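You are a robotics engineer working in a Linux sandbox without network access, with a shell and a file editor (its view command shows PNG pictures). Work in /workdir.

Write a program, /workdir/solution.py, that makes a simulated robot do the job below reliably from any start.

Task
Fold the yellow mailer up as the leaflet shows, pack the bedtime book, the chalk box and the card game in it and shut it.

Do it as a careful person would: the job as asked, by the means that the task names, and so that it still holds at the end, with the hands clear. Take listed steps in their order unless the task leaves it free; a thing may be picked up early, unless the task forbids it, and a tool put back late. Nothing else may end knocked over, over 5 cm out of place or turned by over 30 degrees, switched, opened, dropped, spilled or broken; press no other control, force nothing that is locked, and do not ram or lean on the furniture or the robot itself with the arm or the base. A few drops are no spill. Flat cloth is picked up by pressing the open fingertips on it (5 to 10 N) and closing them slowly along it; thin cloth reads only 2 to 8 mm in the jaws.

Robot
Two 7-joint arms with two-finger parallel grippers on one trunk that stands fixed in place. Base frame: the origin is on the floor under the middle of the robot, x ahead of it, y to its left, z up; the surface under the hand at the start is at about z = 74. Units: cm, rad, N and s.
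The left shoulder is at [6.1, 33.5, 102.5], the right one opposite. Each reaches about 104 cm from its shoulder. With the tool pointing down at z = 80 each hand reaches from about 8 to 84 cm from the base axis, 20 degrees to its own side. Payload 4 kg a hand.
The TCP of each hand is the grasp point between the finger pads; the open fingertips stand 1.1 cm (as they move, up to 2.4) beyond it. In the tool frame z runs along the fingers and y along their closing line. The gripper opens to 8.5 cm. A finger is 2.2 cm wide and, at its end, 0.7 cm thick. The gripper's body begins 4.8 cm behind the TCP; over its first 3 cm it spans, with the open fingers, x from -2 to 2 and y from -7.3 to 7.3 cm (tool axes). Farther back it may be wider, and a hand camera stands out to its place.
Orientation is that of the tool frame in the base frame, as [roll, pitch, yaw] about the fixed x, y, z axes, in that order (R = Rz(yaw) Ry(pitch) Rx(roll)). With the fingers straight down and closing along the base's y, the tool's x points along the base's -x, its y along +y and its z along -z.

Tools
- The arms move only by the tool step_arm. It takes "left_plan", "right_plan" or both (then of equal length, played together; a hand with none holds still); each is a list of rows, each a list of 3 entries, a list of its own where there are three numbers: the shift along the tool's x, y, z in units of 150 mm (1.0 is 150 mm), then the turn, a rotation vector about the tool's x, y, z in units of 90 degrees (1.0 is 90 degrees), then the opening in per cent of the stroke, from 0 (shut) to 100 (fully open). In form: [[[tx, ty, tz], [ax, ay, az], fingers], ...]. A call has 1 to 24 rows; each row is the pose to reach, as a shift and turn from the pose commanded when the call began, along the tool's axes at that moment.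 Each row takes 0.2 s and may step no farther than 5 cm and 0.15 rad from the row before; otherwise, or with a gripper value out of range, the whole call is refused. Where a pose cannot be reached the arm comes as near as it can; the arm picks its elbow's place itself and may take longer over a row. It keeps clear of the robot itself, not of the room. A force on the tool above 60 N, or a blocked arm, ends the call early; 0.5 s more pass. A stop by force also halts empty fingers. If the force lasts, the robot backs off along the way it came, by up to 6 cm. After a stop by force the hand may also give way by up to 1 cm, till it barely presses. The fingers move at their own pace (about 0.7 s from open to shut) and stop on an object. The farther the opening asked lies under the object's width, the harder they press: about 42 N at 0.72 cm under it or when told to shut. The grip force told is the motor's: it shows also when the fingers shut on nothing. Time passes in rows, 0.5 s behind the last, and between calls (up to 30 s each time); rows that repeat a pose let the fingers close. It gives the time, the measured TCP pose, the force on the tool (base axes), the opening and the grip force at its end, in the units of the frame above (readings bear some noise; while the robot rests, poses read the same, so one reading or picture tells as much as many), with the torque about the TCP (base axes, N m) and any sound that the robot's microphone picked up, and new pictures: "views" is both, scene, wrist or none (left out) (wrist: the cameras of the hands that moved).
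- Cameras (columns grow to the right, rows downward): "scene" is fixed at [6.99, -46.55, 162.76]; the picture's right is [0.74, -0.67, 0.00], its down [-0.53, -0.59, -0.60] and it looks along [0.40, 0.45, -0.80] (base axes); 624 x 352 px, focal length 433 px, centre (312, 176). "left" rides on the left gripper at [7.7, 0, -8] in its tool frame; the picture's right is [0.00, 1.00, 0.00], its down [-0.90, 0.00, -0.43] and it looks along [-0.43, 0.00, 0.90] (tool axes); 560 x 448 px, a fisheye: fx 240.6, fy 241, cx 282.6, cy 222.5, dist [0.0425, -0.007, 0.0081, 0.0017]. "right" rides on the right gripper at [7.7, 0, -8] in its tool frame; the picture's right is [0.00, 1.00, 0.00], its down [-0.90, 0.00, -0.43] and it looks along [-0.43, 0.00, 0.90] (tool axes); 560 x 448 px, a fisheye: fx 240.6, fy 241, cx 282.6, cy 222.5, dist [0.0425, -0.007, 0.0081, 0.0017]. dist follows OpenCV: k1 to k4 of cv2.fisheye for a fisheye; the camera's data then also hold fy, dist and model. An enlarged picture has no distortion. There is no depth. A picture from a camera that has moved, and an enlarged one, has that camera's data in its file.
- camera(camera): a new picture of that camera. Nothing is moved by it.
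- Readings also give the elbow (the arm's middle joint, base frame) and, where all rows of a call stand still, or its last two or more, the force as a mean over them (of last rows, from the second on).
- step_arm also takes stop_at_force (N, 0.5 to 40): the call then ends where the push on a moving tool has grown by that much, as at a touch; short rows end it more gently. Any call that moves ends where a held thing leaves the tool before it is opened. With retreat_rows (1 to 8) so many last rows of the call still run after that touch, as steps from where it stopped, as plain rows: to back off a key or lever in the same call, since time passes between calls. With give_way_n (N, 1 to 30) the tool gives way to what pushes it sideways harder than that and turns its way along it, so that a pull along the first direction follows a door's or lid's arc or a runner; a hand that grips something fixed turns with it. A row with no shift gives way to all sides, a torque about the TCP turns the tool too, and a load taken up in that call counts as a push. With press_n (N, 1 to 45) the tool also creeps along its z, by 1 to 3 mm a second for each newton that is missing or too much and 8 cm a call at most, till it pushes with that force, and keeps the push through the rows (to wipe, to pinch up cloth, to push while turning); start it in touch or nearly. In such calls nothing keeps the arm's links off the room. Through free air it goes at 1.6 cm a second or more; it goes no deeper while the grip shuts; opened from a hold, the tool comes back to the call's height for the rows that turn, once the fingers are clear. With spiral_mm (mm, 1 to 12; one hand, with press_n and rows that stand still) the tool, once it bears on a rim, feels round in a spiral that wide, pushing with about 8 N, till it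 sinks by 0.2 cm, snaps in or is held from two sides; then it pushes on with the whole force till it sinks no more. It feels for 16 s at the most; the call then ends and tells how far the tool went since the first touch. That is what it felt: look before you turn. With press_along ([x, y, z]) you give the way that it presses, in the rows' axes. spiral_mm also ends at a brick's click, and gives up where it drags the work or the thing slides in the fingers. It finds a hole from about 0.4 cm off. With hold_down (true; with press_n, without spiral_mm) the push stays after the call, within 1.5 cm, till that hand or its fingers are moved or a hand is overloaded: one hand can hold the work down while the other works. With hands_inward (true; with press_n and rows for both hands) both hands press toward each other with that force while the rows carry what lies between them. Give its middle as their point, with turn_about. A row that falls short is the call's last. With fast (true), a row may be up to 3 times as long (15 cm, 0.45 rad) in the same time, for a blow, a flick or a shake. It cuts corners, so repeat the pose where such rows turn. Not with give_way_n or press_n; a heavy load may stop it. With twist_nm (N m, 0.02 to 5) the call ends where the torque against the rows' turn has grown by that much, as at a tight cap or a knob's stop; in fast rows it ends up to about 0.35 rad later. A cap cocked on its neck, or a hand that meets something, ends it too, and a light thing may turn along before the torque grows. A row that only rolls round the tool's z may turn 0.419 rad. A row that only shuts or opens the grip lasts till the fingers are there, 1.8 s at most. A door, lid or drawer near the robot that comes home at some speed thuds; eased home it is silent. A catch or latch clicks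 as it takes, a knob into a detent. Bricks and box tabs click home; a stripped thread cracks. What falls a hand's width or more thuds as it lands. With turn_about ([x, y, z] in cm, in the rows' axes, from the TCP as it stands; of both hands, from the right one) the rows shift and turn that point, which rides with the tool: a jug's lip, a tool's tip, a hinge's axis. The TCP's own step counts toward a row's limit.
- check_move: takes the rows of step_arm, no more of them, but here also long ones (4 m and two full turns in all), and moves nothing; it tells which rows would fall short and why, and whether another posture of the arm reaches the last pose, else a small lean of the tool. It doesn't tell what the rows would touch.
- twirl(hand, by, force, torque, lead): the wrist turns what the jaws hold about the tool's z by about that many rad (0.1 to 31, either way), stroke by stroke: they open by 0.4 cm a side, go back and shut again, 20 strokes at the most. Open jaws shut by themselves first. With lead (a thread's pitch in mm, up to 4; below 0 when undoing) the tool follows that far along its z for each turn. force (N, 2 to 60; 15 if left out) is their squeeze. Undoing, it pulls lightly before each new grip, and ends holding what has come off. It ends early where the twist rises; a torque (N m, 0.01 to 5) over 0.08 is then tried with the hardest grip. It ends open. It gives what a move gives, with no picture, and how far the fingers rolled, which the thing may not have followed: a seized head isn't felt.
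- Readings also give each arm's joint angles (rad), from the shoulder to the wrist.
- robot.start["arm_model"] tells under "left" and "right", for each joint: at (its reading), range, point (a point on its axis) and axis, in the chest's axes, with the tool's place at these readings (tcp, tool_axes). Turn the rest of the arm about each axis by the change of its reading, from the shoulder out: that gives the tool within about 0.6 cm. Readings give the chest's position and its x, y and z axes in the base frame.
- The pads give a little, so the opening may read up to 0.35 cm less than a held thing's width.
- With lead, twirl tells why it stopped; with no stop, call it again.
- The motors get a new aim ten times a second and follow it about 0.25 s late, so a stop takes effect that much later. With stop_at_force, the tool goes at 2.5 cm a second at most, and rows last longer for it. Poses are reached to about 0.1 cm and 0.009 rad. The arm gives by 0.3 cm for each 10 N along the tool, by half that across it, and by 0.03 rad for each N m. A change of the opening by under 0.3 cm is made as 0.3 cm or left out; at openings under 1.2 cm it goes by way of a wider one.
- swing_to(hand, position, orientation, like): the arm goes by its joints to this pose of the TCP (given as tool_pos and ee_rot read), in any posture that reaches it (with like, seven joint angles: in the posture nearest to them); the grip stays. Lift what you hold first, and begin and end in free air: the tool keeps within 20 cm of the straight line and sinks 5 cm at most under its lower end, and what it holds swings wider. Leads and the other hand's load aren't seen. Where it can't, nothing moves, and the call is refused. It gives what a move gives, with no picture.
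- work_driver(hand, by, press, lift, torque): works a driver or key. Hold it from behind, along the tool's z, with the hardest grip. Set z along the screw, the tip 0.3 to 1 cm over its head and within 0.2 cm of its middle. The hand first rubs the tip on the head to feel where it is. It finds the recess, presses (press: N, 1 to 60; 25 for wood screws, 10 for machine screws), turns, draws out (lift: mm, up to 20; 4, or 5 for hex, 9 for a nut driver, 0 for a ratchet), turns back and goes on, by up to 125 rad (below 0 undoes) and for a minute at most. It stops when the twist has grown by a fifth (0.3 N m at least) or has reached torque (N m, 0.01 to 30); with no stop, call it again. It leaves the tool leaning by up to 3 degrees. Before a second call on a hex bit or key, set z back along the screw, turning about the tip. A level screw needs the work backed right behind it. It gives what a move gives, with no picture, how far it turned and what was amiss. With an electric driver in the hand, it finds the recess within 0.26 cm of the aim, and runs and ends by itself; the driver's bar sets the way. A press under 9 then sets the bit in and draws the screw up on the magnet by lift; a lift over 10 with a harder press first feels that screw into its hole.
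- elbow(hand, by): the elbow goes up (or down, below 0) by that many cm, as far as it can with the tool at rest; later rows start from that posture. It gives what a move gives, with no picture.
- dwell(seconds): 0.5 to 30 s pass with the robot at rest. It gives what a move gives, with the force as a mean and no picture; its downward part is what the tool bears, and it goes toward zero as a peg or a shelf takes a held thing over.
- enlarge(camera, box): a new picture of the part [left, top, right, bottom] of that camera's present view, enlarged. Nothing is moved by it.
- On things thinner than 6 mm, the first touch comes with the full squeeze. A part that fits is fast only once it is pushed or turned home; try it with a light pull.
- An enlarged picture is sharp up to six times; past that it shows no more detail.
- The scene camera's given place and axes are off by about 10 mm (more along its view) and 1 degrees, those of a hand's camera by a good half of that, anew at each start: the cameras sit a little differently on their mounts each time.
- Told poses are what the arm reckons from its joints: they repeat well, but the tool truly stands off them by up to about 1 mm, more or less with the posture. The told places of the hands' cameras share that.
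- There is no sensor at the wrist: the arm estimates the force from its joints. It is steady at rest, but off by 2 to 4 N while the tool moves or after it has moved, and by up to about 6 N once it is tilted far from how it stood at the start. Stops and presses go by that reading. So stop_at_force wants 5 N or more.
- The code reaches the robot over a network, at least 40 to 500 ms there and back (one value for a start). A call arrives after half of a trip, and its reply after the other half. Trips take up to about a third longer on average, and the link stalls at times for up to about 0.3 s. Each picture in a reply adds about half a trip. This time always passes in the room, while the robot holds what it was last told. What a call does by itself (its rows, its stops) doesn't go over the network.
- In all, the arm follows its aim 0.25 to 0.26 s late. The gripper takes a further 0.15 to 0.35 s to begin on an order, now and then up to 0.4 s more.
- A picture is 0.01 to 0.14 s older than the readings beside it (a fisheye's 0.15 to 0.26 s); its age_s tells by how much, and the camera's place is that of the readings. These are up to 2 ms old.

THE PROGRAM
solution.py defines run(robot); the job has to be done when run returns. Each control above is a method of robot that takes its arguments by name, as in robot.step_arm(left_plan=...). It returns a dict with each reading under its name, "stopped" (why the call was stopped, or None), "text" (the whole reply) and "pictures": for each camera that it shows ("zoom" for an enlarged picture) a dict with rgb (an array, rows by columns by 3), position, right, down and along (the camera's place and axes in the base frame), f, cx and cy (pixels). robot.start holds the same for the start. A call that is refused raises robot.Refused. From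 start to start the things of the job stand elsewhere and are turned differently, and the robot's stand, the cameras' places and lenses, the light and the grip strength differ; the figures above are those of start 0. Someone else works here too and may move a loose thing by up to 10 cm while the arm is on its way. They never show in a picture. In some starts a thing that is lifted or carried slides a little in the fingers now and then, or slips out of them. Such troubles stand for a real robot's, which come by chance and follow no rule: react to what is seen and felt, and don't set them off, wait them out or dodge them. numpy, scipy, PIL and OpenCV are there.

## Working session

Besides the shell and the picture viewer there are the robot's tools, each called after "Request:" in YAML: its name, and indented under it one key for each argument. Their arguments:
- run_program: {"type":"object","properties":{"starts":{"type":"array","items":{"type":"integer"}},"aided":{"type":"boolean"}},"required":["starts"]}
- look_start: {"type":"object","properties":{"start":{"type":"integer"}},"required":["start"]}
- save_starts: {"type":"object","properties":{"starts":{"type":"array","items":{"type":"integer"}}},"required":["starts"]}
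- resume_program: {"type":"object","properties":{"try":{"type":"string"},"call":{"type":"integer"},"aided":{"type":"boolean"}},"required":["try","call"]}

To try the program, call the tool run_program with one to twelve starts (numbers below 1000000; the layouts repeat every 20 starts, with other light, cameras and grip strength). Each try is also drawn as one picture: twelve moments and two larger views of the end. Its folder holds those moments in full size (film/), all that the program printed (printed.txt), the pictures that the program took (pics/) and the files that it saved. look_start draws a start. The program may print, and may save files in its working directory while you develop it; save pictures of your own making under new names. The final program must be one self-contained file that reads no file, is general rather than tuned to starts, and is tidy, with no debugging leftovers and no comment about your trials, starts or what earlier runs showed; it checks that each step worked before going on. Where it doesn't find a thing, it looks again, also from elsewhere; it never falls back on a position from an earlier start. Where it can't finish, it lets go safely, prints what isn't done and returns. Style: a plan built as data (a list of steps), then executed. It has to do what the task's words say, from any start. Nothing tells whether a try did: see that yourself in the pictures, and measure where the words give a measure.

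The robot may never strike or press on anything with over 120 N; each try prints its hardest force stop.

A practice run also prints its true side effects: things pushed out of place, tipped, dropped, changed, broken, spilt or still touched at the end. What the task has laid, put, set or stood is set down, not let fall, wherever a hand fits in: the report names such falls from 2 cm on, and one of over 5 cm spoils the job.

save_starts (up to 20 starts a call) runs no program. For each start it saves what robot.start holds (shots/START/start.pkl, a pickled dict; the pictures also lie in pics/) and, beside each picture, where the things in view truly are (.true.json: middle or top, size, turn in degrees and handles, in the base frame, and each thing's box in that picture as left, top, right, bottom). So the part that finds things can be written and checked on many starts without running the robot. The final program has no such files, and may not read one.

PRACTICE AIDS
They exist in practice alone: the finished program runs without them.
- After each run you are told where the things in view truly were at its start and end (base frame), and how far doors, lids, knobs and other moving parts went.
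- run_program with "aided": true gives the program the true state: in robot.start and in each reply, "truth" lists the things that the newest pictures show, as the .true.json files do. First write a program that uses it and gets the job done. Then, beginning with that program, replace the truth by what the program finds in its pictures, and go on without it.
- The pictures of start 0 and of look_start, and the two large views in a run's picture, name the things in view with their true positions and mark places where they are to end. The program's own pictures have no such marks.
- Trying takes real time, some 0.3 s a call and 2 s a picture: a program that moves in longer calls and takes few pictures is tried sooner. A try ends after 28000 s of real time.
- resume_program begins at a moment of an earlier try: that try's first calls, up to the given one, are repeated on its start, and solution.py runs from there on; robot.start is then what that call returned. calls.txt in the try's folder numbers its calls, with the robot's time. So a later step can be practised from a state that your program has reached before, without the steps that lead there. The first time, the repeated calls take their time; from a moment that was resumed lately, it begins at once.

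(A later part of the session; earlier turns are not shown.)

```bash
cd /workdir && cat src/p5_fold.py src/p6_pack.py
```

```text
# ---------------------------------------------------------------- folding

def survey(job):
    """Find the blank from three poses of each hand, and with it how the cameras truly sit."""
    def views_from(way):
        job.post({side: [way(side)] for side in HANDS})
        return [job.view(side) for side in HANDS]

    job.mounts = {side: np.zeros(6) for side in HANDS}
    job.overlook((48, 40, 56)[job.attempt % 3])
    views = [job.view(side) for side in HANDS]
    guess = find_blank(views)
    job.box = Mailer(guess.origin, 0)
    views += views_from(lambda side: job.tip((2, 13 * side, 25), job.axes((0, 0.2 * side, 1), (-1, 0, 0)), OPEN))
    views += views_from(job.parked)
    box = fit_rim(guess, views, (), list(job.mounts.values()))
    if min(agreement(box, views[first:first + 2]) for first in (0, 2, 4)) < WELL_SEEN:
        raise Failed("the views of the blank do not agree")
    edge, things = table_limits(views[:4], box)
    y = np.clip(things + 32, 16, 28)  # room for the fingers beyond the side wall, within the right arm's reach
    job.box, job.work_place = box, vec(np.clip(edge + 19, 43, 52 - (y - 16) / 3), y, TABLE)


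def square(job):
    """Slide the blank square to the work place, with the shut fingers in two opposite corners of its outline."""
    def cornered(side, share, clear, height, step):
        at = Mailer(box.origin + share * (goal.origin - box.origin), box.yaw + share * (goal.yaw - box.yaw))
        corner = at.at(np.copysign(7.0 + clear, side * box.yaw), side * (16.25 + clear), height)
        return downward(side, corner, at.yaw - 90 * side, 0, step)

    def both(*stages):
        return {side: [cornered(side, *stage) for stage in stages] for side in HANDS}

    for _ in range(4):
        box, goal = job.box, Mailer(job.work_place, job.box.yaw - np.clip(job.box.yaw, -75, 75))
        if abs(box.yaw) < 3 and np.linalg.norm(box.origin - goal.origin) < 1.2:
            return
        job.arms.together(both((0, 1.5, 10, 4.0)))
        if job.has_moved(HANDS):
            continue
        job.arms.together(both((0, 1.5, 1, 3.0), (0, 1.5, -0.15, 0.4), (0, 0.2, -0.15, 0.5)))
        job.arms.together(both(*[(share, 0.2, -0.15, 1.5) for share in np.linspace(0, 1, 20)]))
        job.box = goal
        job.post({side: [*ways, job.parked(side)] for side, ways in both((1, 1, 0.3, 0.5), (1, 1, 10, 4.0)).items()})
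        job.look()
    raise Failed("the blank does not follow the fingers")


def raise_front(job, fold=165):
    arms, box = job.arms, job.box
    crease = box.crease("front").moved(box.along(0, -3.5, 0))
    rot = tool_axes(crease.toward(82), box.along(0, 1, 0))

    def pushing(angle):
        length, lap = np.interp(angle, (40, 70), (6.9, 7.25)), np.interp(angle, (90, 150), (1.7, 2.2))
        return behind(crease, angle, length, lap, rot)

    start = max(16, box.angles["front"] - 20)
    beside = shifted(pushing(start), 1.6 * crease.out, 1.5)
    if box.angles["front"] < 25:
        job.approach({LEFT: job.pin(LEFT, 3, 1, 5.0, 45)})
        job.lift_edge(RIGHT, crease, 7.25, (0, 1, 0))
        arms.go(LEFT, job.unpin(LEFT)[0], *job.pin(LEFT, 7, 3, 5.0, 45)[1:])
    else:
        job.approach({LEFT: job.pin(LEFT, 7, 3, 5.0, 45)})
        arms.go(RIGHT, shifted(beside, 2 * crease.out + 9 * UP), shifted(beside, 2 * crease.out, 2.0))
    arms.go(RIGHT, beside, pushing(start)._replace(step=0.6), *map(pushing, np.linspace(start + 8, fold, 16)))
    arms.wait(SET_TIME + 3)
    job.park(RIGHT, *map(pushing, np.linspace(fold, 75, 9)), backed_off(pushing(75), 8))
    job.park(LEFT, *job.unpin(LEFT))


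def raise_back(job, fold=160):
    """Raise the back wall, and the lid with it, by its right ear."""
    arms, box = job.arms, job.box
    start, ear = box.angles["back"], box.angles["right back ear"]

    def on_ear(wall, ear, gap=0.0, step=2.0):
        rise = box.crease("back").toward(wall)
        crease = box.folded({"back": wall}).crease("right back ear")
        return tip_way(crease.at(ear, 2.8) + 3.8 * rise, tool_axes(crease.toward(ear) + 0.38 * rise, rise), gap, step)

    if start < 25:
        start, crease = 0, box.folded({"back": 0}).crease("right back ear").moved(box.along(3.6, 0, 0))
        job.approach({LEFT: job.pin(LEFT, 7, 3, 5.0, 45)})
        job.lift_edge(RIGHT, crease, 5.63, (1, 0, 0))
        beside = tip_way(crease.at(10, 6.5), tool_axes(crease.toward(82), box.along(1, 0, 0)), 3.5, 1.5, crease.out)
        arms.go(RIGHT, shifted(arms.aim[RIGHT], 3 * UP)._replace(gap=3.5))
        arms.go(RIGHT, shifted(beside, 4 * UP, 1.5), beside, on_ear(0, 55, 3.5, 1.0))
        job.pinch(RIGHT)
        arms.go(LEFT, *job.unpin(LEFT), *job.pin(LEFT, 0, 17.5, OPEN, 50))
    else:
        job.approach({LEFT: job.pin(LEFT, 0, 17.5, OPEN, 50)})
        arms.go(RIGHT, backed_off(on_ear(start, ear, 4.0), 9), on_ear(start, ear, 4.0))
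        job.pinch(RIGHT)
    path = [on_ear(wall, np.interp(wall, (0, 20, 90, 125, 160), (55, 42, 0, -12, -54)))
            for wall in np.linspace(7, fold, 23) if wall > start]
    arms.go(RIGHT, *path, shifted(path[-1], box.crease("back").toward(255), 0.3))
    arms.wait(SET_TIME + 3)
    arms.go(RIGHT, *path[:-11:-1])
    job.let_go(RIGHT, 3.5)
    job.park(LEFT, *job.unpin(LEFT))


def fold_ear(job, side, wall, fold=156):
    name = f"{HANDS[side]} {wall} ear"
    crease = job.box.folded({"front": 90, "back": 88}).crease(name).moved(2.5 * UP)

    def pushing(angle):
        steep = 1.3 if wall == "front" else np.interp(angle, (20, 100), (0.6, 0.75))
        rot = tool_axes(crease.toward(np.interp(angle, (20, 100), (0, 24))) + steep * UP, UP)
        return behind(crease, angle, 5.63, 1.4, rot)

    start = min(-40, job.folds[name] - 15)
    first = shifted(pushing(start), -crease.up, 2.5)
    job.arms.go(side, backed_off(first, 9), first)
    job.arms.go(side, *map(pushing, np.linspace(start, fold, 17)))
    job.arms.wait(SET_TIME)
    job.park(side, *map(pushing, np.linspace(fold, 60, 8)), backed_off(pushing(60), 10))


def stand_back(job, side):
    """Set the back wall and the lid upright by a wing, and bend that wing out of the side wall's way."""
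    def on_wing(box, angle, gap, step):
        rise = box.crease("lid").toward(box.angles["lid"])
        crease = box.crease(f"{HANDS[side]} wing")
        rot = tool_axes(crease.toward(angle) + 0.8 * rise, rise)
        return tip_way(crease.at(angle, 3.0) + 6.0 * rise, rot, gap, step)

    around, upright = on_wing(job.box, -5, 6.0, 2.5), job.box.folded({"back": 91, "lid": 0})
    job.arms.go(side, backed_off(around, 8), around)
    job.arms.go(side, on_wing(upright, -28, 2.0, 0.5))
    job.pinch(side)
    job.arms.wait(SET_TIME / 2)
    job.arms.go(side, on_wing(upright, -10, 0, 0.5))
    job.let_go(side, 5.0)


def roll_side(job, side):
    """Raise a side wall and roll its inner half over the ears."""
    arms, box, hand = job.arms, job.box, HANDS[side]
    root = box.crease(f"{hand} outer").moved(box.along(-0.5, 0, 0))

    def ridge(outer, inner):
        return root._replace(point=root.at(outer, 7.29) + 0.7 * root.toward((outer + inner) / 2))

    def lifting(outer, inner):
        lean, roll = np.interp(outer, (20, 80), (42, 0)), np.interp(outer, (20, 70), (70, 0))
        rot = job.axes((-0.27, side * sin(lean), cos(lean)), (-cos(roll), -side * sin(roll), 0))
        return behind(ridge(outer, inner), inner, 7.1, 2.6, rot)

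    def rolling(outer, inner, backing, step=0.8):
        touch = ridge(outer, inner).at(inner, 4.0, CARD / 2)
        gap = backing - (touch - root.point) @ root.out
        return tip_way(touch, job.axes((-0.27, 0, 1), (-1, 0, 0)), gap, step, -root.out)

    start = min(box.angles[f"{hand} outer"] - 15, 60)
    rising = [lifting(outer, outer + np.interp(outer, (20, 70), (35, 60))) for outer in range(20, 71, 10) if outer > start]
    if start < 15:  # the other hand tips the mailer a little, so that the fingers get under the wall
        level, under = arms.aim[-side]._replace(step=0.3), lifting(16, 16)
        pivot, tilt = box.at(0, -9.83 * side, 0), turn(box.along(side, 0, 0), 9)
        arms.together({-side: [level._replace(pos=pivot + tilt @ (level.pos - pivot), rot=tilt @ level.rot)],
                       side: [shifted(under, 3 * root.out + 10 * UP)]})
        arms.go(side, shifted(under, 3 * root.out, 3.0), under, lifting(18, 30), lifting(20, 45))
        arms.go(-side, level)
    else:
        arms.go(side, shifted(rising[0], 4 * root.out + 10 * UP), shifted(rising[0], 4 * root.out, 3.0))
    arms.go(side, *rising)
    arms.go(side, rolling(80, 145, 2.5, 1.0), rolling(90, 160, 2.5, 1.0),
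            *[rolling(92, inner, np.interp(inner, (205, 230), (2.2, 0.3))) for inner in range(170, 231, 10)])


def fold_side(job, side):
    """Roll a side wall in, squeeze its halves together and press it down till its tabs click home."""
    arms, clicks = job.arms, job.arms.clicks

    def astride(gap, height, step=0.6):
        place = (-0.5, side * (10.0 - max(gap, 1.0) / 2), height)
        return job.tip(place, job.axes((-0.27, 0, 1), (-1, 0, 0)), gap, step)

    if job.box.angles[f"{HANDS[side]} outer"] < 80:
        roll_side(job, side)
    else:
        arms.go(side, *[astride(5.0, height, 3.0)._replace(gap=7.0) for height in (13, 4.2)])
    arms.go(side, astride(3.2, 4.2), astride(3.4, 1.5))
    arms.go(side, *[astride(*pair) for pair in np.repeat(((2.6, 1.5), (2.0, 1.7), (1.4, 1.9), (0.3, 2.1)), 3, 0)])
    for _ in range(4):
        if arms.gap(side) > 1.3:
            arms.wait(SET_TIME / 2)
    if arms.gap(side) > 1.3:
        raise Failed("the inner wall does not come up to the outer one")
    arms.go(side, astride(0.3, 0.7, 0.2))
    arms.wait(SET_TIME / 2)
    arms.jaws(side, 2.5)
    arms.go(side, astride(0, 10, 2.0)._replace(gap=2.5), astride(0, 10))
    arms.go(side, astride(0, 8.3), astride(0, 7.2, 0.3))
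    arms.bear_down(side, 23)
    job.park(side, astride(0, 12, 2.0))
    if arms.clicks - clicks < 2 and not job.attempt:
        raise Failed("the tabs have not clicked")


# ---------------------------------------------------------------- packing

BOTH_REACH = vec(47.5, 20.5, TABLE)  # where both hands can pack and shut the mailer
LOOKOUTS = [(54, -22, 100), (45, -30, 180), (66, -25, 180), (48, -5, 180)]  # x, y and the camera's heading
STACK_U = 0.4  # the gifts lie a little behind the middle, clear of the tuck flap
OVER_WALL = 10.5


def slide(job, goal):
    """Bring the mailer, held by its front wall, square to the robot at this place."""
    side = job.holding[1]
    at, back = job.arms.aim[side], job.box.rot.T
    way = Way(goal + back @ (at.pos - job.box.origin), back @ at.rot, at.gap, 0.6)
    job.box = Mailer(goal, 0, job.box.angles)
    job.arms.go(side, way)
    job.park(-side)


def by_box(job, place, gap, step=4.0):
    """The right hand turned as it has to be to fit into the mailer."""
    return downward(RIGHT, job.box.at(*place), job.box.yaw + 180, gap, step)


def seek(job, gift):
    """Look for a gift on the table, from one place after another."""
    spots = []
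    for x, y, heading in np.roll(LOOKOUTS, job.attempt, 0):
        job.arms.go(RIGHT, downward(RIGHT, vec(x, y, TABLE + 28), heading, OPEN))
        spots.append(find_gift(job.view(RIGHT), gift, vec(x, y, TABLE + 2), 32))
        if spots[-1].match > GOOD_MATCH:
            break
    if best_of(spots).match < FAIR_MATCH:
        raise Failed(f"the {gift.name} is not to be seen")
    return best_of(spots)


def over(spot, height, gap, step=4.0):
    """The jaws square to a gift, with their tips this high above its top."""
    heading = 15 + (spot.heading - 15) % 180
    return downward(RIGHT, spot.middle + 0.5 * vec(cos(heading), sin(heading), 0) + height * UP, heading, gap, step)


def close_in(job, gift, spot):
    """Come down over a gift, seeing it anew at each stage, till it lies where it was last seen."""
    job.arms.go(RIGHT, over(spot, 10.5, OPEN))
    spot = best_of([spot._replace(match=FAIR_MATCH), find_gift(job.view(RIGHT), gift, spot.middle, 13)])
    for _ in range(4):
        job.arms.go(RIGHT, over(spot, 3, OPEN), stop_at_force=14)
        view, before = job.view(RIGHT), spot
        spot = find_gift(view, gift, vec(*spot.middle[:2], TABLE + 2), 12, 2.0 if job.attempt > 1 else 0.5)
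        if spot.match < GOOD_MATCH:
            break
        if np.linalg.norm(spot.middle - before.middle) < 0.8:
            return spot, view
    raise Failed(f"the {gift.name} is not where it was")


def room_wanted(gift, spot, view):
    """How a gift has to be shifted so that a finger fits between it and its neighbours."""
    axes, shift = turn(UP, spot.heading), 0.0
    for other in GIFTS[GIFTS.index(gift) + 1:]:
        seen = find_gift(view, other, spot.middle, 11)
        along, across, _ = ((face(other, seen) - spot.middle) @ axes).T
        beside = across[(abs(along) < 2) & (abs(across) < gift.size[1] / 2 + 2.1)]
        if seen.match > GOOD_MATCH and beside.size:
            shift -= np.sign(beside.mean()) * (gift.size[1] / 2 + 3.2 - abs(beside).min())
    return shift * axes[:, 1]


def drag(job, on_top, shift):
    """Slide a gift along with the shut fingers pressed lightly on its top."""
    arms = job.arms
    arms.go(RIGHT, backed_off(shifted(on_top, 2 * UP), 8), shifted(on_top, 2 * UP))
    arms.move({RIGHT: [shifted(on_top, -UP, 0.25)]}, stop_at_force=6)
    pressed = shifted(arms.aim[RIGHT], -0.2 * UP)
    arms.go(RIGHT, pressed, shifted(pressed, shift, 0.6), shifted(pressed, shift + 12 * UP, 2.0))


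def face(gift, spot):
    return level_grid(spot.middle, spot.heading, gift.size, 0.2).reshape(-1, 3)


def pick_up(job, gift):
    """Find a gift, make room for the fingers if need be, and grip it by its long sides."""
    arms, width = job.arms, gift.size[1]
    spot = seek(job, gift)
    too_near = (spot.middle - job.box.at(0, -22, 0)) @ job.box.along(0, 1, 0)
    if too_near > 4:
        shift = job.box.along(0, -too_near, 0)
        drag(job, tip_way(spot.middle + 0.7 * UP, job.axes((0, -0.85, 1), (0, 1, 0)), 0), shift)
        spot = spot._replace(middle=spot.middle + shift)
    spot, view = close_in(job, gift, spot)
    shift = room_wanted(gift, spot, view)
    if shift.any():
        drag(job, over(spot, 0, 0), shift)
        spot, view = close_in(job, gift, spot._replace(middle=spot.middle + shift))
    gripping = over(spot, 0.4 - THICK, width - 0.35, 0.5)
    around = gripping._replace(gap=width + 2)
    arms.go(RIGHT, shifted(around, 3 * UP, 1.0))
    arms.go(RIGHT, around, stop_at_force=14)
    arms.go(RIGHT, gripping)
    if not holds(job, gift):
        raise Failed(f"the jaws have not got the {gift.name}")


def holds(job, gift):
    return abs(job.arms.gap(RIGHT) - gift.size[1]) < 0.22


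def lay_down(job, lying):
    """Lower the held gift till it rests, near this pose, let go and rise."""
    arms, high = job.arms, shifted(lying, (TABLE + OVER_WALL + 2 - lying.pos[2]) * UP, 2.5)
    arms.go(RIGHT, high, shifted(lying, 2 * UP, 2.0), carrying=True)
    arms.move({RIGHT: [shifted(lying, -0.5 * UP, 0.25)]}, carrying=True, stop_at_force=8)
    arms.jaws(RIGHT, lying.gap + 1.85)
    arms.go(RIGHT, high._replace(gap=lying.gap + 1.85))


def lies_well(job, gift):
    """Whether, seen from over the mailer, a gift lies in it, clear of where the lid's flaps go."""
    top = CARD + (GIFTS.index(gift) + 1) * THICK
    spot = find_gift(job.view(RIGHT), gift, job.box.at(STACK_U, 0, top), 7, 3.5 if job.attempt else 0.8)
    u, v, z = ((face(gift, spot) - job.box.origin) @ job.box.rot).T
    return spot.match > GOOD_MATCH and -5.3 < u.min() and u.max() < 6.8 and abs(v).max() < 8.3 and z.max() < 6.8


def put_in(job, gift):
    """Take the held gift over the wall and lay it on the base or on the gifts before it."""
    arms, grip = job.arms, job.arms.aim[RIGHT].gap
    arms.go(RIGHT, shifted(arms.aim[RIGHT], 3.6 * UP, 1.5), by_box(job, (0, -26, 4.5), grip, 3.0), carrying=True)
    job.has_moved()
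    arms.go(RIGHT, by_box(job, (0, -18, OVER_WALL), grip, 3.0), by_box(job, (0, 0, OVER_WALL), grip, 3.0), carrying=True)
    if job.has_moved():
        arms.go(RIGHT, by_box(job, (0, 0, OVER_WALL), grip, 3.0), carrying=True)
    tips = job.box.at(0, 0, OVER_WALL)
    held = find_gift(job.view(RIGHT), gift, tips + 1.2 * UP, 3, 0.6)
    ahead = np.clip((held.middle - tips) @ job.box.along(1, 0, 0), 0, 3) if held.match > GOOD_MATCH else 0.5
    lay_down(job, by_box(job, (STACK_U - ahead, 0, CARD + GIFTS.index(gift) * THICK + 0.4), grip))


def pack(job, gift):
    arms, beside = job.arms, by_box(job, (0, -20, OVER_WALL + 2), OPEN)
    if job.attempt:  # it may be in the mailer by now
        arms.go(RIGHT, beside, by_box(job, (0, 0, OVER_WALL), OPEN))
        if lies_well(job, gift):
            return job.park(RIGHT, beside)
        arms.go(RIGHT, beside)
    pick_up(job, gift)
    taken = arms.aim[RIGHT]
    try:
        put_in(job, gift)
    except Failed:
        if holds(job, gift):
            arms.move({RIGHT: [shifted(arms.aim[RIGHT], (beside.pos - arms.aim[RIGHT].pos) * UP, 2.0)]})
            lay_down(job, taken)
        raise
    packed = lies_well(job, gift)
    job.park(RIGHT, beside)
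    if not packed:
        raise Failed(f"the {gift.name} does not lie well in the mailer")
```

```bash
cd /workdir && cat src/p7_close.py src/p8_plan.py src/dev.py
```

```text
# ---------------------------------------------------------------- shutting

def bend_tuck(job, fold=132):
    arms, box = job.arms, job.box

    def bending(start, end, count):
        return [on_tuck(box.folded({"back": 90, "lid": lid, "tuck": tuck}), RIGHT, 0)
                for lid, tuck in np.linspace(start, end, count)]

    around = on_tuck(box, RIGHT, 5.0)
    arms.go(RIGHT, backed_off(around, 10), around)
    job.pinch(RIGHT)
    arms.go(RIGHT, *bending((box.angles["lid"], box.angles["tuck"]), (-25, fold), 16))
    arms.wait(SET_TIME)
    arms.go(RIGHT, *bending((-25, fold), (-2, 76), 8))
    job.let_go(RIGHT, 1.6)


def fold_wing(job, side, fold=162):
    """Sweep a wing round with one finger, and squeeze it to the lid with the other behind that."""
    rise = job.box.crease("lid").toward(job.box.angles["lid"])
    crease = job.box.crease(f"{HANDS[side]} wing").moved(6.0 * rise)
    rot = tool_axes(crease.out + 0.3 * rise, rise)

    def pushing(angle, step=1.5):
        pad = behind(crease, angle, 6.3, 1.5, rot).pos + rot[:, 2] * tip_reach(0)
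        return tip_way(pad, rot, 6.5, step, crease.up)

    def squeezing(angle):
        pad = crease.at(angle, 4.8, CARD / 2) + 0.3 * crease.out
        gap = (pad - crease.point) @ crease.up + CARD / 2 + np.interp(angle, (100, 135), (1.5, 0))
        return tip_way(pad, rot, gap, 1.5, crease.up)

    job.arms.go(side, backed_off(pushing(-35), 8), pushing(-35, 2.5))
    job.arms.go(side, *map(pushing, np.linspace(-35, 85, 11)), *map(squeezing, np.linspace(100, fold, 10)))
    job.arms.wait(SET_TIME + 2)
    job.park(side, *map(squeezing, np.linspace(fold, 80, 10)), backed_off(squeezing(80), 8, 3.0))


def shut(job, fold=118):
    """Lower the lid with a finger on it and one on the tuck flap, steer the flap in, and press the lid home.

    The right hand stands behind the mailer meanwhile, so that it doesn't slide away."""
    arms, box = job.arms, job.box
    lid, tuck = box.angles["lid"], box.angles["tuck"]
    pressing, backing = job.axes((0, 0.7, 1), (0, -1, 0)), job.axes((0.42, -0.9, 1), (1, 0, 0))

    def claw(lid, tuck, step=0.6, clear=0.0):
        crease = box.folded({"back": 90, "lid": lid}).crease("tuck")
        on_lid, on_flap = crease.at(0, -4.3, CARD / 2), crease.at(tuck, 4.3, CARD / 2)
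        lean = max(-12, lid + tuck / 2 - 90)
        away = box.along(-sin(lean), 0, cos(lean))
        rot = tool_axes(away + box.along(0, 0.7, 0), box.along(0, -1, 0))
        pad = on_flap + (0.63 + clear) * away + box.along(0, -0.9, 0)
        return tip_way(pad, rot, np.linalg.norm(on_lid - on_flap), step, box.along(-1, 0, 0))

    def clawing(start, end, count, step=0.6):
        return [claw(*pair, step) for pair in np.linspace(start, end, count)]

    above = claw(lid, tuck, 4.0, 3.0)
    job.approach({LEFT: [shifted(above, box.along(0, 18, 2)), above]})
    arms.go(LEFT, claw(lid, tuck, 1.0), *clawing((lid, tuck + 2), (42, tuck + 2), 10, 1.0))
    arms.go(RIGHT, job.tip((9, -14, 14), backing, 0), job.tip((9, 1, 12), backing, 0),
            job.tip((9, 1, 4), backing, 0, 2.5), job.tip((7.35, 1, 4), backing, 0, 0.5))
    arms.go(LEFT, *clawing((42, tuck + 2), (46, fold), 10))
    arms.go(LEFT, *clawing((46, fold), (63, fold - 4), 6))
    arms.go(LEFT, *clawing((63, fold - 4), (68, 70), 6), *clawing((68, 70), (90, 5), 9))
    arms.wait(SET_TIME / 2)
    arms.go(LEFT, shifted(arms.aim[LEFT], 3 * UP, 1.0))
    arms.go(LEFT, job.tip((-4.3, -0.9, 11), pressing, 0))
    arms.go(LEFT, job.tip((-4.3, -0.9, 7.3), pressing, 0, 0.4))
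    arms.wait(SET_TIME / 2)
    job.park(LEFT, job.tip((-4.3, -0.9, 11), pressing, 0, 0.6), job.tip((-4.3, 4, 18), pressing, 0))
    job.park(RIGHT, job.tip((9.35, 1, 4), backing, 0, 1.0), job.tip((9.35, 1, 18), backing, 0))


# ---------------------------------------------------------------- the plan

# A step: what it is for, what to call, how the mailer is steadied, the folds that it leaves,
# and the least angle that the first of them has to keep.
Step = namedtuple("Step", "aim action args holding folds least", defaults=((), None, {}, None))
TRIES = 5


def ear_step(side, wall):
    name = f"{HANDS[side]} {wall} ear"
    return Step(f"fold in the {name}", fold_ear, (side, wall), (by_front, -side), {name: 87}, 68)


def side_step(side):
    hand = HANDS[side]
    folds = {f"{hand} inner": 95, f"{hand} top": 85, f"{hand} outer": 89.7,
             f"{hand} front ear": 90, f"{hand} back ear": 90, "front": 90, "back": 89.3}
    return Step(f"fold and lock the {hand} wall", fold_side, (side,), (by_front, -side), folds, 90)


def wing_step(side):
    name = f"{HANDS[side]} wing"
    return Step(f"fold in the {name}", fold_wing, (side,), (by_tuck, -side), {name: 95}, 88)


PLAN = [
    Step("find the blank", survey),
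    Step("lay the blank square", square),
    Step("raise the front wall", raise_front, (), None, {"front": 91, "left front ear": -34, "right front ear": -34}, 78),
    Step("raise the back wall", raise_back, (), None, {"back": 88, "left back ear": -15, "right back ear": -15}, 78),
    *[ear_step(side, wall) for side in (LEFT, RIGHT) for wall in ("back", "front")],
    Step("set the back wall upright", stand_back, (RIGHT,), (by_front, LEFT), {"back": 88, "right wing": -10}, 83),
    side_step(RIGHT),
    side_step(LEFT),
    Step("bring the mailer within both hands' reach", slide, (BOTH_REACH,), (by_front, RIGHT)),
    *[Step(f"pack the {gift.name}", pack, (gift,)) for gift in GIFTS],
    Step("fold the tuck flap", bend_tuck, (), (by_front, LEFT), {"tuck": 75, "lid": -3}, 60),
    wing_step(LEFT),
    wing_step(RIGHT),
    Step("shut the lid", shut, (), None, {"lid": 91, "tuck": 88}, 86),
]


def check(job, step):
    """See that the step's fold has kept."""
    views = job.look()
    for name in list(step.folds)[:1]:
        hidden = name.endswith(("ear", "wing"))
        angle = flap_angle(job.box, views[step.args[0]], name) if hidden else job.box.angles[name]
        if angle < step.least:
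            raise Failed(f"the fold stands at {angle:.0f} degrees")


def carry_out(job, step):
    """Do a step, anew from clear hands if it goes wrong. Returns whether it is done."""
    job.pending = step.folds
    for job.attempt in range(TRIES):
        try:
            if job.attempt:
                job.recover()
            job.hold(step.holding)
            step.action(job, *step.args)
            check(job, step)
        except (Failed, job.robot.Refused) as trouble:
            print(f"{step.aim}: {trouble}")
        else:
            job.folds.update(step.folds)
            return True
    return False


def run(robot):
    job = Job(robot)
    for number, step in enumerate(PLAN):
        if not carry_out(job, step):
            job.clear_hands()
            print("Not done: " + "; ".join(left.aim for left in PLAN[number:]) + ".")
            return
    print("The mailer is folded, packed and shut.")


# ---------------------------------------------------------------- DEV
import builtins,sys,pickle
np.set_printoptions(precision=1,suppress=True,linewidth=200)
if 'LOCAL' not in globals():
    _log=open('log.txt','w')
    def print(*a,**k): builtins.print(*a,**k,file=_log,flush=True)
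def _short(n): return n.replace('yellow mailer ','').replace('lid wing','wing').replace('wall top','top').replace(' wall','').replace(' flap','')
def _ab(k): return ''.join(w[0] for w in k.split())
_T={}; _fresh=set()
def truth_update(r):
    for x in r.get('truth') or []: _T[x['name']]=x; _fresh.add(_short(x['name']))
    return {x['name']:x for x in r.get('truth') or []}
def truth_box():
    m=_T['yellow mailer']
    return Mailer((*m['centre'][:2],74.0),(m['yaw']+90+90)%180-90,{_short(k):x['now'] for k,x in _T.items() if 'now' in x and k.startswith('yellow')})
def box_text(b):
    return '(%.1f %.1f %.1f) '%(*b.origin[:2],b.yaw)+' '.join('%s=%d'%(_ab(k),round(v)) for k,v in b.angles.items() if abs(v)>1.5)
_prev={}
class Spy:
    def __init__(s,r): s.r=r; s.n=0; s.start=r.start; s.Refused=r.Refused; truth_update(r.start)
    def __getattr__(s,name):
        def call(**k):
            r=getattr(s.r,name)(**k); s.n+=1
            if name!='camera': _fresh.clear()
            t=truth_update(r)
            if name=='camera' and 'LOCAL' not in globals():
                p=dict(r['pictures'][k['camera']]); p['rgb']=cv2.imencode('.png',p['rgb'])[1]
                pickle.dump(dict(n=s.n,cam=k['camera'],pic=p,truth=dict(_T),fresh=list(t)),open('looks.pkl','ab'))
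            if name!='camera':
                f=sys._getframe(1)
                while f.f_code.co_name in('play','move','go','together','jaws','wait','post','park','approach','pinch'): f=f.f_back
                now={_ab(_short(k)):x['now'] for k,x in t.items() if 'now' in x}
                m=_T.get('yellow mailer')
                for w,e in(('back',1),('front',-1)):
                    x=t.get('yellow mailer right %s ear'%w) or t.get('yellow mailer left %s ear'%w)
                    if m and x and w[0] not in now:
                        d=turn(UP,m['yaw']+90).T@x['axis']*(e if 'left' in x['name'] else -e); now[w[0]]=(np.degrees(np.arctan2(d[2],e*d[0]))+30)%360-30
                ch=' '.join('%s=%d'%(k,v) for k,v in now.items() if abs(v-_prev.get(k,0))>1.5)
                _prev.update({k:v for k,v in now.items() if abs(v-_prev.get(k,0))>1.5}); m=t.get('yellow mailer')
                for g in('bedtime book','chalk box','card game','gift tray'):
                    if g in t and np.linalg.norm(np.subtract(t[g]['centre'],_prev.get(g,0)))>.3: _prev[g]=t[g]['centre']; ch+=' %s%s y%d t%d'%(g[:4],t[g]['centre'],t[g]['yaw'],t[g].get('tilt',0))
                extra=[l for l in r['text'].split('\n') if l and not l.startswith(('left_','right_','chest','clock')) and 'joints allow' not in l]
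                print('[%d] %s:%d t%.0f'%(s.n,f.f_code.co_name,f.f_lineno-f.f_code.co_firstlineno,r['clock']),*['%s%s g%.1f e%d'%(h[0].upper(),np.round(r[h+'_force']).astype(int),r[h+'_finger_gap'],r[h+'_elbow'][2]) for h in('left','right') if h+'_plan' in k or name!='step_arm'],
                      '(%.1f %.1f %.1f %d t%d)'%(*m['centre'][:2],m['centre'][2]-74.1,m['yaw']+90,m['tilt']) if m else '',ch,'!%s'%extra if extra else '',s.r.report() if hasattr(s.r,'report') and 'LOCAL' in globals() else '')
            return r
        return call
_look=Job.look
def _dev_look(job,*a):
    if 'LOCAL' in globals(): job.box=truth_box(); return {1:None,-1:None}
    V=_look(job,*a); b=job.box; o=''
    if 'yellow mailer' in _T:
        tb=truth_box(); o='err %s %.1f '%((b.origin-tb.origin)[:2].round(2).tolist(),b.yaw-tb.yaw)+' '.join('%s %d/%d'%(_ab(k),b.angles[k],tb.angles[k]) for k in loose_creases(b,job.pending) if k in _fresh and abs(b.angles[k]-tb.angles[k])>3)
    else: o=' '.join('%s=%d'%(_ab(k),b.angles[k]) for k in loose_creases(b,job.pending))
    print('LOOK%d (%.1f %.1f %.1f) q%.2f'%(len(V),*b.origin[:2],b.yaw,agreement(b,list(V.values()))),o); return V
Job.look=_dev_look
_flap=flap_angle
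def flap_angle(box,view,name):
    a=box.angles[name] if view is None else _flap(box,view,name); print('FLAP',name,a,truth_box().angles[name] if name in _fresh else ''); return a
_find=find_gift
def find_gift(view,gift,*a):
    s=_find(view,gift,*a); x=_T.get(gift.name) if gift.name in _fresh else None
    print('GIFT',gift.name[:4],s and '%.2f %s %.0f'%s,'err %s'%(s.middle-x['centre']-.8*UP) if s and x else x and x['centre']); return s
_resync=Arms.resync
def _dev_resync(a,side):
    aim=a.aim[side]; t=a.measured(side,0); _resync(a,side)
    if np.linalg.norm(t.pos-aim.pos)>.1 or a.aim[side] is not aim: print('SYNC',side,(t.pos-aim.pos).round(2).tolist(),'%.3f'%abs(t.rot-aim.rot).max(),a.aim[side] is not aim)
Arms.resync=_dev_resync
_carry=carry_out
def carry_out(job,step):
    print('STEP',PLAN.index(step),step.aim); 
    if job.box and 'LOCAL' not in globals(): builtins.print(repr((PLAN.index(step),job.robot.n,[m.round(5).tolist() for m in job.mounts.values()],job.box.origin.round(2).tolist(),round(float(job.box.yaw),1),job.work_place.tolist())),file=open('states.txt','a'),flush=True)
    return _carry(job,step)
_run=run
def run(robot): _run(Spy(robot))
def resume(robot,state,last=99):
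    job=Job(Spy(robot)); k,job.robot.n,m,o,yaw,wp=state; job.mounts=dict(zip(HANDS,map(np.array,m))); job.work_place=np.array(wp)
    for s in PLAN[:k]: job.folds.update(s.folds)
    job.box=Mailer(o,yaw,job.folds); job.holding=PLAN[k-1].holding; job.posts={s:job.arms.aim[s].pos for s in HANDS if not(job.holding and job.holding[1]==s)}
    if job.holding: job.arms.aim[job.holding[1]]=job.arms.measured(job.holding[1],0)
    job.look()
    for s in PLAN[k:last+1]:
        if not carry_out(job,s): job.clear_hands(); print('Not done'); break
    return job
```

Request:
resume_program:
  try: "043_start3"
  call: 152
  aided: true

```text
start 3: the program ran to its end; ended at 612 s after 124 calls; force stops 0; side effects: gift chalks was dropped, not set down; chalk box was let fall 9 cm into its place; picture: runs/044_start3/film.png
truly, at the start (base frame, cm): yellow mailer middle [44.0, 18.5, 74.1], turned -79.0 degrees; bedtime book middle [42.8, -20.6, 75.3], turned 27.0 degrees; yellow mailer inside top [44.4, 18.6, 74.3], turned -79.0 degrees; chalk box middle [50.6, -16.6, 75.3], turned -63.0 degrees; card game middle [58.5, -12.6, 75.3], turned -63.0 degrees; gift tray middle [50.6, -16.6, 74.5], turned -63.0 degrees; yellow mailer back wall middle [53.7, 20.4, 74.1], turned to -0.0 degrees (shut 90.0, open 0.0); yellow mailer left back ear middle [51.2, 32.4, 74.1], turned to 0.0 degrees (shut 90.0, open 0.0); yellow mailer left outer wall middle [41.5, 31.8, 74.1], turned to 0.0 degrees (shut 90.0, open 0.0); yellow mailer left wall top middle [40.8, 35.7, 74.1], turned to 0.0 degrees (shut 90.0, open 0.0); yellow mailer right inner wall middle [48.0, -2.5, 74.1], turned to 0.0 degrees (shut 90.0, open 0.0); yellow mailer lid middle [63.1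, 22.2, 74.1], turned to 0.0 degrees (shut 90.0, open 0.0); yellow mailer left lid wing middle [61.0, 33.4, 74.1], turned to 0.0 degrees (shut 90.0, open 0.0); yellow mailer front wall middle [34.4, 16.7, 74.1], turned to 0.0 degrees (shut 90.0, open 0.0); yellow mailer left front ear middle [32.2, 28.7, 74.1], turned to -0.0 degrees (shut 90.0, open 0.0); yellow mailer left inner wall middle [40.0, 39.5, 74.1], turned to 0.0 degrees (shut 90.0, open 0.0)
truly, at the end (base frame, cm): yellow mailer middle [47.4, 2.1, 74.1], turned -85.0 degrees; bedtime book middle [48.3, 1.4, 75.1], turned 94.0 degrees; yellow mailer inside top [47.8, 2.1, 74.3], turned -85.0 degrees; chalk box middle [47.6, -4.0, 75.1], turned 4.0 degrees; card game middle [59.2, -18.0, 75.3], turned -66.0 degrees; yellow mailer left lid wing middle [52.4, 14.0, 87.5], turned to 0.0 degrees (shut 90.0, open 0.0); yellow mailer right lid wing middle [55.0, -8.6, 87.5], turned to -10.6 degrees (shut 90.0, open 0.0); yellow mailer right wall top middle [48.3, -7.4, 81.5], turned to 80.6 degrees (shut 90.0, open 0.0); yellow mailer left wall top middle [46.5, 11.6, 81.4], turned to 93.0 degrees (shut 90.0, open 0.0); yellow mailer tuck flap middle [54.3, 2.7, 96.6], turned to -16.3 degrees (shut 90.0, open 0.0); yellow mailer right outer wall middle [48.3, -7.7, 77.8], turned to 89.7 degrees (shut 90.0, open 0.0); yellow mailer left outer wall middle [46.5, 11.9, 77.8], turned to 89.6 degrees (shut 90.0, open 0.0); yellow mailer right inner wall middle [48.2, -7.0, 78.0], turned to 98.8 degrees (shut 90.0, open 0.0); gift tray middle [51.1, -18.5, 74.5], turned -67.0 degrees; yellow mailer left inner wall middle [46.6, 11.2, 77.8], turned to 86.5 degrees (shut 90.0, open 0.0); yellow mailer lid middle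 [53.4, 2.7, 87.4], turned to -0.3 degrees (shut 90.0, open 0.0)
truly, parts that move: yellow mailer back wall turns from 90 (shut) to 0 (open) degrees: -0 at the start, -0.1 to 90.6 on the way, 90.6 at the end; yellow mailer left back ear turns from 90 (shut) to 0 (open) degrees: 0 at the start, -44.7 to 145.8 on the way, 89.6 at the end; yellow mailer left outer wall turns from 90 (shut) to 0 (open) degrees: 0 at the start, -3.9 to 90.3 on the way, 89.6 at the end; yellow mailer left wall top turns from 90 (shut) to 0 (open) degrees: 0 at the start, -0.6 to 99.6 on the way, 93 at the end; yellow mailer right inner wall turns from 90 (shut) to 0 (open) degrees: 0 at the start, 0 to 109.4 on the way, 98.8 at the end; yellow mailer lid turns from 90 (shut) to 0 (open) degrees: 0 at the start, -1.4 to 1 on the way, -0.3 at the end; yellow mailer left lid wing turns from 90 (shut) to 0 (open) degrees: 0 at the start, 0 to 0 on the way, 0 at the end; yellow mailer front wall turns from 90 (shut) to 0 (open) degrees: 0 at the start, 0 to 156.2 on the way, 90 at the end
```

```bash
cd /workdir && cut -c1-230 runs/044_start3/log.txt | head -170
```

```text
LOOK1 (47.5 20.5 0.1) q0.93 err [0.0, -0.11] 0.1 
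STEP 12 pack the bedtime book
[154] let_go:1 t369 R[ 1 -1  2] g3.5 e131 (47.5 20.6 0.0 0 t0) f=90 rfe=89 rt=80 ri=98 ro=89 rbe=89 b=89 lfe=89 li=86 lt=93 bedt[42.8, -20.6, 75.3] y27 t0 chal[50.6, -16.6, 75.3] y-63 t0 card[58.5, -12.6, 75.3] y-63 t0  
[155] let_go:2 t372 R[0 0 2] g8.5 e141 (47.5 20.6 0.0 0 t0) rw=-11 lo=89  
SYNC -1 [0.11, -0.01, -0.15] 0.004 False
LOOK2 (47.5 20.5 0.1) q0.97 err [-0.03, -0.06] 0.1 
[158] seek:4 t375 R[0 0 2] g8.5 e139 (47.5 20.6 0.0 0 t0) lbe=89 gift[50.6, -16.6, 74.5] y-63 t0  
GIFT bedt 0.81 [ 42.7 -20.6  76. ] 117 err [-0.1  0.  -0.1]
[160] close_in:2 t378 R[ 4 -2  1] g8.5 e140 (47.5 20.6 0.0 0 t0)   
GIFT bedt 0.90 [ 42.6 -20.6  76. ] 117 err [-0.2 -0.  -0.1]
[162] close_in:5 t382 R[2 0 2] g8.5 e137 (47.5 20.6 0.0 0 t0)   
GIFT bedt 0.90 [ 42.8 -20.5  76. ] 117 err [ 0.   0.1 -0.1]
GIFT chal 0.69 [ 50.7 -16.4  76. ] 297 err [ 0.1  0.2 -0.1]
GIFT card 0.36 [ 38.9 -13.6  76. ] 209 err [-19.6  -1.   -0.1]
[164] pick_up:16 t386 R[ 2 -1  3] g7.6 e136 (47.5 20.6 0.0 0 t0)   
[165] pick_up:17 t388 R[3 0 2] g7.6 e135 (47.5 20.6 0.0 0 t0)   
[166] pick_up:18 t390 R[3 0 2] g5.6 e135 (47.5 20.6 0.0 0 t0)   
[167] put_in:3 t394 R[ 3  0 -1] g5.6 e131 (47.5 20.6 0.0 0 t0)  bedt[48.1, 9.0, 85.2] y90 t1  
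[168] put_in:4 t395 R[4 0 0] g6.2 e131    
[169] put_in:4 t397 L[ 1 -1  0] g8.5 e132 R[4 0 0] g6.2 e131    
[170] put_in:4 t398 R[4 0 0] g5.2 e131    
pack the bedtime book: DROP at -11.5
[171] clear_hands:7 t400 R[4 0 0] g7.2 e131    
[172] clear_hands:8 t401 R[ 3 -1  2] g7.2 e133    
[173] recover:5 t405 L[ 0 -2  0] g8.5 e132 R[2 1 3] g8.5 e141    
SYNC -1 [0.06, -0.13, -0.15] 0.002 True
LOOK2 (47.5 20.6 0.0) q0.97 err [-0.05, -0.05] 0.0 
[176] pack:3 t410 R[ 3 -1  1] g8.5 e122    
GIFT bedt 0.22 [39.3 16.8 78.4] 182 None
[178] pack:6 t414 R[ 2  0 -1] g8.5 e134    
[179] seek:4 t415 R[ 3 -1  3] g8.5 e139    
GIFT bedt 0.83 [47.7  5.4 76. ] 181 None
[181] drag:3 t421 R[2 0 2] g0.0 e131    
[182] drag:4 t424 R[ 3 -1  3] g0.0 e130   !["stopped in row 12 (right hand): the force on the tool changed by as much as was asked; the commanded pose now lies on the row's line, as far along as the tool got"] 
[183] drag:6 t429 R[2 0 1] g0.0 e137 (47.5 20.6 0.0 0 t0)  bedt[47.3, -0.4, 74.8] y-63 t180  
[184] close_in:2 t433 R[3 0 1] g8.5 e135 (47.5 20.6 0.0 0 t0)   
GIFT bedt 0.76 [47.  -0.4 76. ] 207 err [-0.3 -0.   0.4]
[186] close_in:5 t438 R[2 0 2] g8.5 e127 (47.5 20.6 0.0 0 t0)   
GIFT bedt 0.89 [47.3 -0.4 75.5] 207 err [-0.   0.  -0.1]
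GIFT chal 0.56 [ 50.1 -16.7  75.5] 298 err [-0.5 -0.1 -0.6]
GIFT card 0.45 [58.5 -9.9 75.5] 20 err [-0.   2.7 -0.6]
[188] pick_up:16 t442 R[2 1 1] g7.5 e126 (47.5 20.6 0.0 0 t0)   
[189] pick_up:17 t444 R[2 0 1] g7.5 e125 (47.5 20.6 0.0 0 t0)   
[190] pick_up:18 t445 R[2 0 1] g5.6 e125 (47.5 20.6 0.0 0 t0)   
[191] put_in:3 t451 R[2 1 1] g5.6 e133 (47.3 21.4 0.0 0 t0)  bedt[47.9, -5.3, 79.0] y89 t180  
LOOK1 (47.2 21.2 0.4) q0.96 err [-0.06, -0.16] 0.4 
[193] put_in:5 t455 R[ 2  1 -1] g5.6 e122 (47.3 21.4 0.0 0 t0)  bedt[47.9, 20.6, 84.9] y89 t180  
LOOK1 (47.2 21.3 0.6) q0.94 err [-0.07, -0.14] 0.6 
GIFT bedt 0.89 [47.8 20.6 85.6] -0 err [-0.1 -0.  -0.1]
[196] lay_down:3 t458 R[3 0 0] g5.6 e120 (47.3 21.4 0.0 0 t0)  bedt[48.0, 20.5, 77.1] y89 t180  
[197] lay_down:4 t461 R[1 1 2] g5.6 e119 (47.3 21.4 0.0 0 t0)  bedt[48.0, 20.5, 75.1] y90 t180 !["stopped in row 10 (right hand): the force on the tool changed by as much as was asked; the commanded pose now lies on the row's line
[198] lay_down:5 t463 R[2 1 0] g7.1 e118 (47.3 21.4 0.0 0 t0)   
[199] lay_down:6 t465 R[2 0 0] g7.1 e122 (47.3 21.4 0.0 0 t0)   
GIFT bedt 0.89 [48.1 20.5 75.3] -1 err [ 0.1 -0.1 -0.6]
[201] pack:17 t470 R[2 1 0] g8.5 e141 (47.3 21.4 0.0 0 t0)   
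SYNC -1 [0.01, 0.13, 0.2] 0.005 True
LOOK2 (47.2 21.3 0.4) q0.97 err [-0.1, -0.07] 0.4 
[204] recover:5 t472 L[ 0 -3  0] g8.5 e132 R[2 0 0] g8.5 e141 (47.3 21.4 0.0 0 t0)   
SYNC -1 [-0.11, 0.06, -0.15] 0.005 False
LOOK2 (47.2 21.3 0.4) q0.97 err [-0.1, -0.08] 0.4 
STEP 13 pack the chalk box
[207] seek:4 t475 R[2 0 3] g8.5 e139 (47.3 21.4 0.0 0 t0)   
GIFT chal 0.78 [ 50.5 -16.7  76. ] 297 err [-0.1 -0.1 -0.1]
[209] close_in:2 t478 R[4 0 0] g8.5 e137 (47.3 21.4 0.0 0 t0)   
GIFT chal 0.83 [ 50.5 -16.6  76. ] 297 err [-0.1  0.  -0.1]
[211] close_in:5 t483 R[ 3 -1 -1] g8.5 e134 (47.3 21.4 0.0 0 t0)   
GIFT chal 0.82 [ 50.5 -16.5  76. ] 297 err [-0.1  0.1 -0.1]
GIFT card 0.71 [ 58.4 -12.4  76. ] 298 err [-0.1  0.2 -0.1]
[213] pick_up:16 t486 R[3 0 0] g6.8 e134 (47.3 21.4 0.0 0 t0)   
[214] pick_up:17 t487 R[1 1 2] g6.8 e132 (47.3 21.4 0.0 0 t0)   
[215] pick_up:18 t489 R[1 1 2] g4.8 e132 (47.3 21.4 0.0 0 t0)   
[216] put_in:3 t494 R[2 0 0] g4.8 e129 (47.3 21.4 0.0 0 t0)  chal[47.7, 13.4, 85.1] y0 t0  
[217] put_in:4 t495 R[ 2 -1  1] g5.4 e129 (47.3 21.4 0.0 0 t0)  chal[47.0, 16.1, 76.0] y-1 t156  
[218] put_in:4 t497 L[ 0 -2  0] g8.5 e132 R[ 2 -1  1] g5.4 e129 (47.3 21.4 0.0 0 t0)   
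[219] put_in:4 t498 R[ 2 -1  1] g4.5 e129 (47.3 21.4 0.0 0 t0)   
pack the chalk box: DROP at -8.0
[220] clear_hands:7 t500 R[ 2 -1  1] g6.5 e129 (47.3 21.4 0.0 0 t0)   
[221] clear_hands:8 t502 R[ 3 -1  1] g6.5 e131 (47.3 21.4 0.0 0 t0)   
[222] recover:5 t505 L[ 0 -2  0] g8.5 e132 R[ 2 -1  3] g8.5 e141 (47.3 21.4 0.0 0 t0)   
SYNC -1 [-0.03, -0.0, -0.11] 0.005 False
LOOK2 (47.2 21.4 0.3) q0.97 err [-0.13, -0.02] 0.3 
[225] pack:3 t510 R[ 1 -2  0] g8.5 e122 (47.3 21.4 0.0 0 t0)   
GIFT chal 0.52 [47.4 18.8 76.6] 179 err [ 0.4  2.7 -0.2]
[227] pack:6 t513 R[1 1 2] g8.5 e134 (47.3 21.4 0.0 0 t0)   
[228] seek:4 t515 R[2 2 3] g8.5 e139 (47.3 21.4 0.0 0 t0)   
GIFT chal 0.56 [47.2 19.  76. ] 181 err [ 0.2  2.9 -0.8]
[230] seek:4 t519 R[2 1 2] g8.5 e140 (47.3 21.4 0.0 0 t0)   
GIFT chal 0.37 [28.   1.2 76. ] 356 err [-19.  -14.9  -0.8]
[232] seek:4 t523 R[ 2 -1  0] g8.5 e143 (47.3 21.4 0.0 0 t0)   
GIFT chal 0.37 [ 26.9 -41.   76. ] 180 err [-20.1 -57.1  -0.8]
[234] seek:4 t526 R[3 1 1] g8.5 e132 (47.3 21.4 0.0 0 t0)  !['the right forearm leant on something, up to 6 N'] 
GIFT chal 0.36 [39.9 -9.7 76. ] 103 err [ -7.1 -25.8  -0.8]
[236] drag:3 t531 R[ 4 -1  0] g0.0 e128 (47.3 21.4 0.0 0 t0)  !['the right forearm leant on something, up to 4 N'] 
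[237] drag:4 t534 R[ 2 -1  3] g0.0 e126 (47.3 21.4 0.0 0 t0)  chal[47.0, 15.4, 75.1] y-1 t180 !["stopped in row 11 (right hand): the force on the tool changed by as much as was asked; the commanded pose now lies on the row's line,
[238] drag:6 t540 R[2 1 7] g0.0 e128 (47.3 8.0 0.1 1 t0)  bedt[48.0, 7.2, 75.1] y90 t180 chal[47.0, 1.9, 75.1] y0 t180  
[239] drag:6 t544 R[ 2 -1  3] g0.0 e137 (47.0 2.0 0.0 3 t0)  bedt[47.8, 1.3, 75.1] y92 t180 chal[46.9, -4.1, 75.1] y2 t180 card[58.7, -13.5, 75.3] y-65 t0  
[240] close_in:2 t548 R[3 1 2] g8.5 e135 (47.3 2.1 0.0 4 t0)  bedt[48.1, 1.4, 75.1] y93 t180 chal[47.4, -4.0, 75.1] y3 t180  
GIFT chal 0.47 [47.1 -1.3 76. ] 184 err [-0.3  2.7  0.1]
[242] close_in:5 t552 R[ 2 -1  1] g8.5 e132 (47.3 2.1 0.0 4 t0)   
GIFT chal 0.44 [48.3 -1.3 75.9] 185 err [ 0.9  2.7 -0. ]
pack the chalk box: the chalk box is not where it was
[244] clear_hands:7 t554 R[ 2 -1  1] g8.5 e132 (47.3 2.1 0.0 4 t0)   
[245] clear_hands:8 t556 R[1 1 0] g8.5 e137 (47.3 2.1 0.0 4 t0)   
[246] recover:5 t559 L[ 0 -1  1] g8.5 e132 R[5 0 0] g8.5 e141 (47.3 2.1 0.0 4 t0)   
SYNC -1 [-0.15, -0.04, -0.12] 0.006 False
LOOK2 (47.3 2.0 4.4) q0.98 err [-0.02, -0.12] 0.4 
STEP 14 pack the card game
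[249] seek:4 t562 R[2 1 0] g8.5 e140 (47.3 2.1 0.0 4 t0)  gift[50.8, -17.3, 74.5] y-65 t0  
GIFT card 0.51 [ 56.8 -14.6  76. ] 116 err [-1.9 -1.1 -0.1]
[251] seek:4 t566 R[ 0 -2  0] g8.5 e143 (47.3 2.1 0.0 4 t0)   
GIFT card 0.74 [ 58.8 -13.6  76. ] 296 err [ 0.1 -0.1 -0.1]
[253] drag:3 t571 R[ 1 -2  1] g0.0 e127 (47.3 2.1 0.0 4 t0)   
[254] drag:4 t574 R[ 2 -4  2] g0.0 e126 (47.3 2.1 0.0 4 t0)  !["stopped in row 10 (right hand): the force on the tool changed by as much as was asked; the commanded pose now lies on the row's line, as far along as the tool got"] 
[255] drag:6 t578 R[3 0 3] g0.0 e132 (47.3 2.1 0.0 4 t0)  card[59.2, -18.0, 75.3] y-66 t0 gift[51.1, -18.5, 74.5] y-67 t0  
[256] close_in:2 t580 R[ 3 -1  1] g8.5 e134 (47.3 2.1 0.0 4 t0)   
GIFT card 0.79 [ 59.1 -17.9  76. ] 294 err [-0.1  0.1 -0.1]
[258] close_in:5 t584 R[ 4 -1  2] g8.5 e132 (47.3 2.2 0.1 4 t0)  !["stopped in row 2 (right hand): the force on the tool changed by as much as was asked; the commanded pose now lies on the row's line, as far along as the tool got"
pack the card game: stopped in row 2 (right hand): the force on the tool changed by as much as was asked; the commanded pose now lies on the row's line, as far along as the tool got
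[259] clear_hands:7 t585 R[ 4 -1  2] g8.5 e131 (47.3 2.2 0.1 4 t0)   
[260] clear_hands:8 t587 R[4 2 2] g8.5 e135 (47.3 2.2 0.0 4 t0)   
[261] recover:5 t589 L[ 0 -2  0] g8.5 e138 R[ 1 -1  2] g8.5 e140 (47.3 2.2 0.0 4 t0)   
SYNC -1 [-0.15, 0.17, -0.05] 0.008 True
LOOK2 (47.2 2.1 4.5) q0.96 err [-0.08, -0.08] 0.5 
[264] pack:3 t594 R[ 2 -1  0] g8.5 e133 (47.3 2.2 0.0 4 t0)   
GIFT card 0.32 [40.7 -3.9 76.5] 275 err [-18.5  14.1   0.4]
[266] pack:6 t597 R[ 1  0 -3] g8.5 e138 (47.3 2.2 0.0 4 t0)   
[267] seek:4 t599 R[ 3 -1 -1] g8.5 e139 (47.3 2.2 0.0 4 t0)   
GIFT card 0.74 [ 59.2 -18.   76. ] 295 err [ 0.   0.  -0.1]
[269] close_in:2 t603 R[1 2 0] g8.5 e133 (47.4 2.0 0.0 5 t0) t=-16  
GIFT card 0.80 [ 59.1 -17.9  76. ] 294 err [-0.1  0.1 -0.1]
[271] close_in:5 t607 R[2 0 3] g8.5 e132 (47.4 2.1 0.1 5 t0)  !["stopped in row 2 (right hand): the force on the tool changed by as much as was asked; the commanded pose now lies on the row's line, as far along as the tool got"] 
pack the card game: stopped in row 2 (right hand): the force on the tool changed by as much as was asked; the commanded pose now lies on the row's line, as far along as the tool got
[272] clear_hands:7 t608 R[3 0 4] g8.5 e132 (47.4 2.1 0.0 5 t0)   
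[273] clear_hands:8 t610 R[3 1 1] g8.5 e135 (47.4 2.1 0.0 5 t0)   
[274] recover:5 t612 L[ 2 -3 -1] g8.5 e138 R[2 0 2] g8.5 e140 (47.4 2.1 0.0 5 t0)   
SYNC -1 [-0.21, 0.21, -0.05] 0.011 True
LOOK2 (47.3 2.0 5.3) q0.96 err [-0.07, -0.09] 0.3 
```

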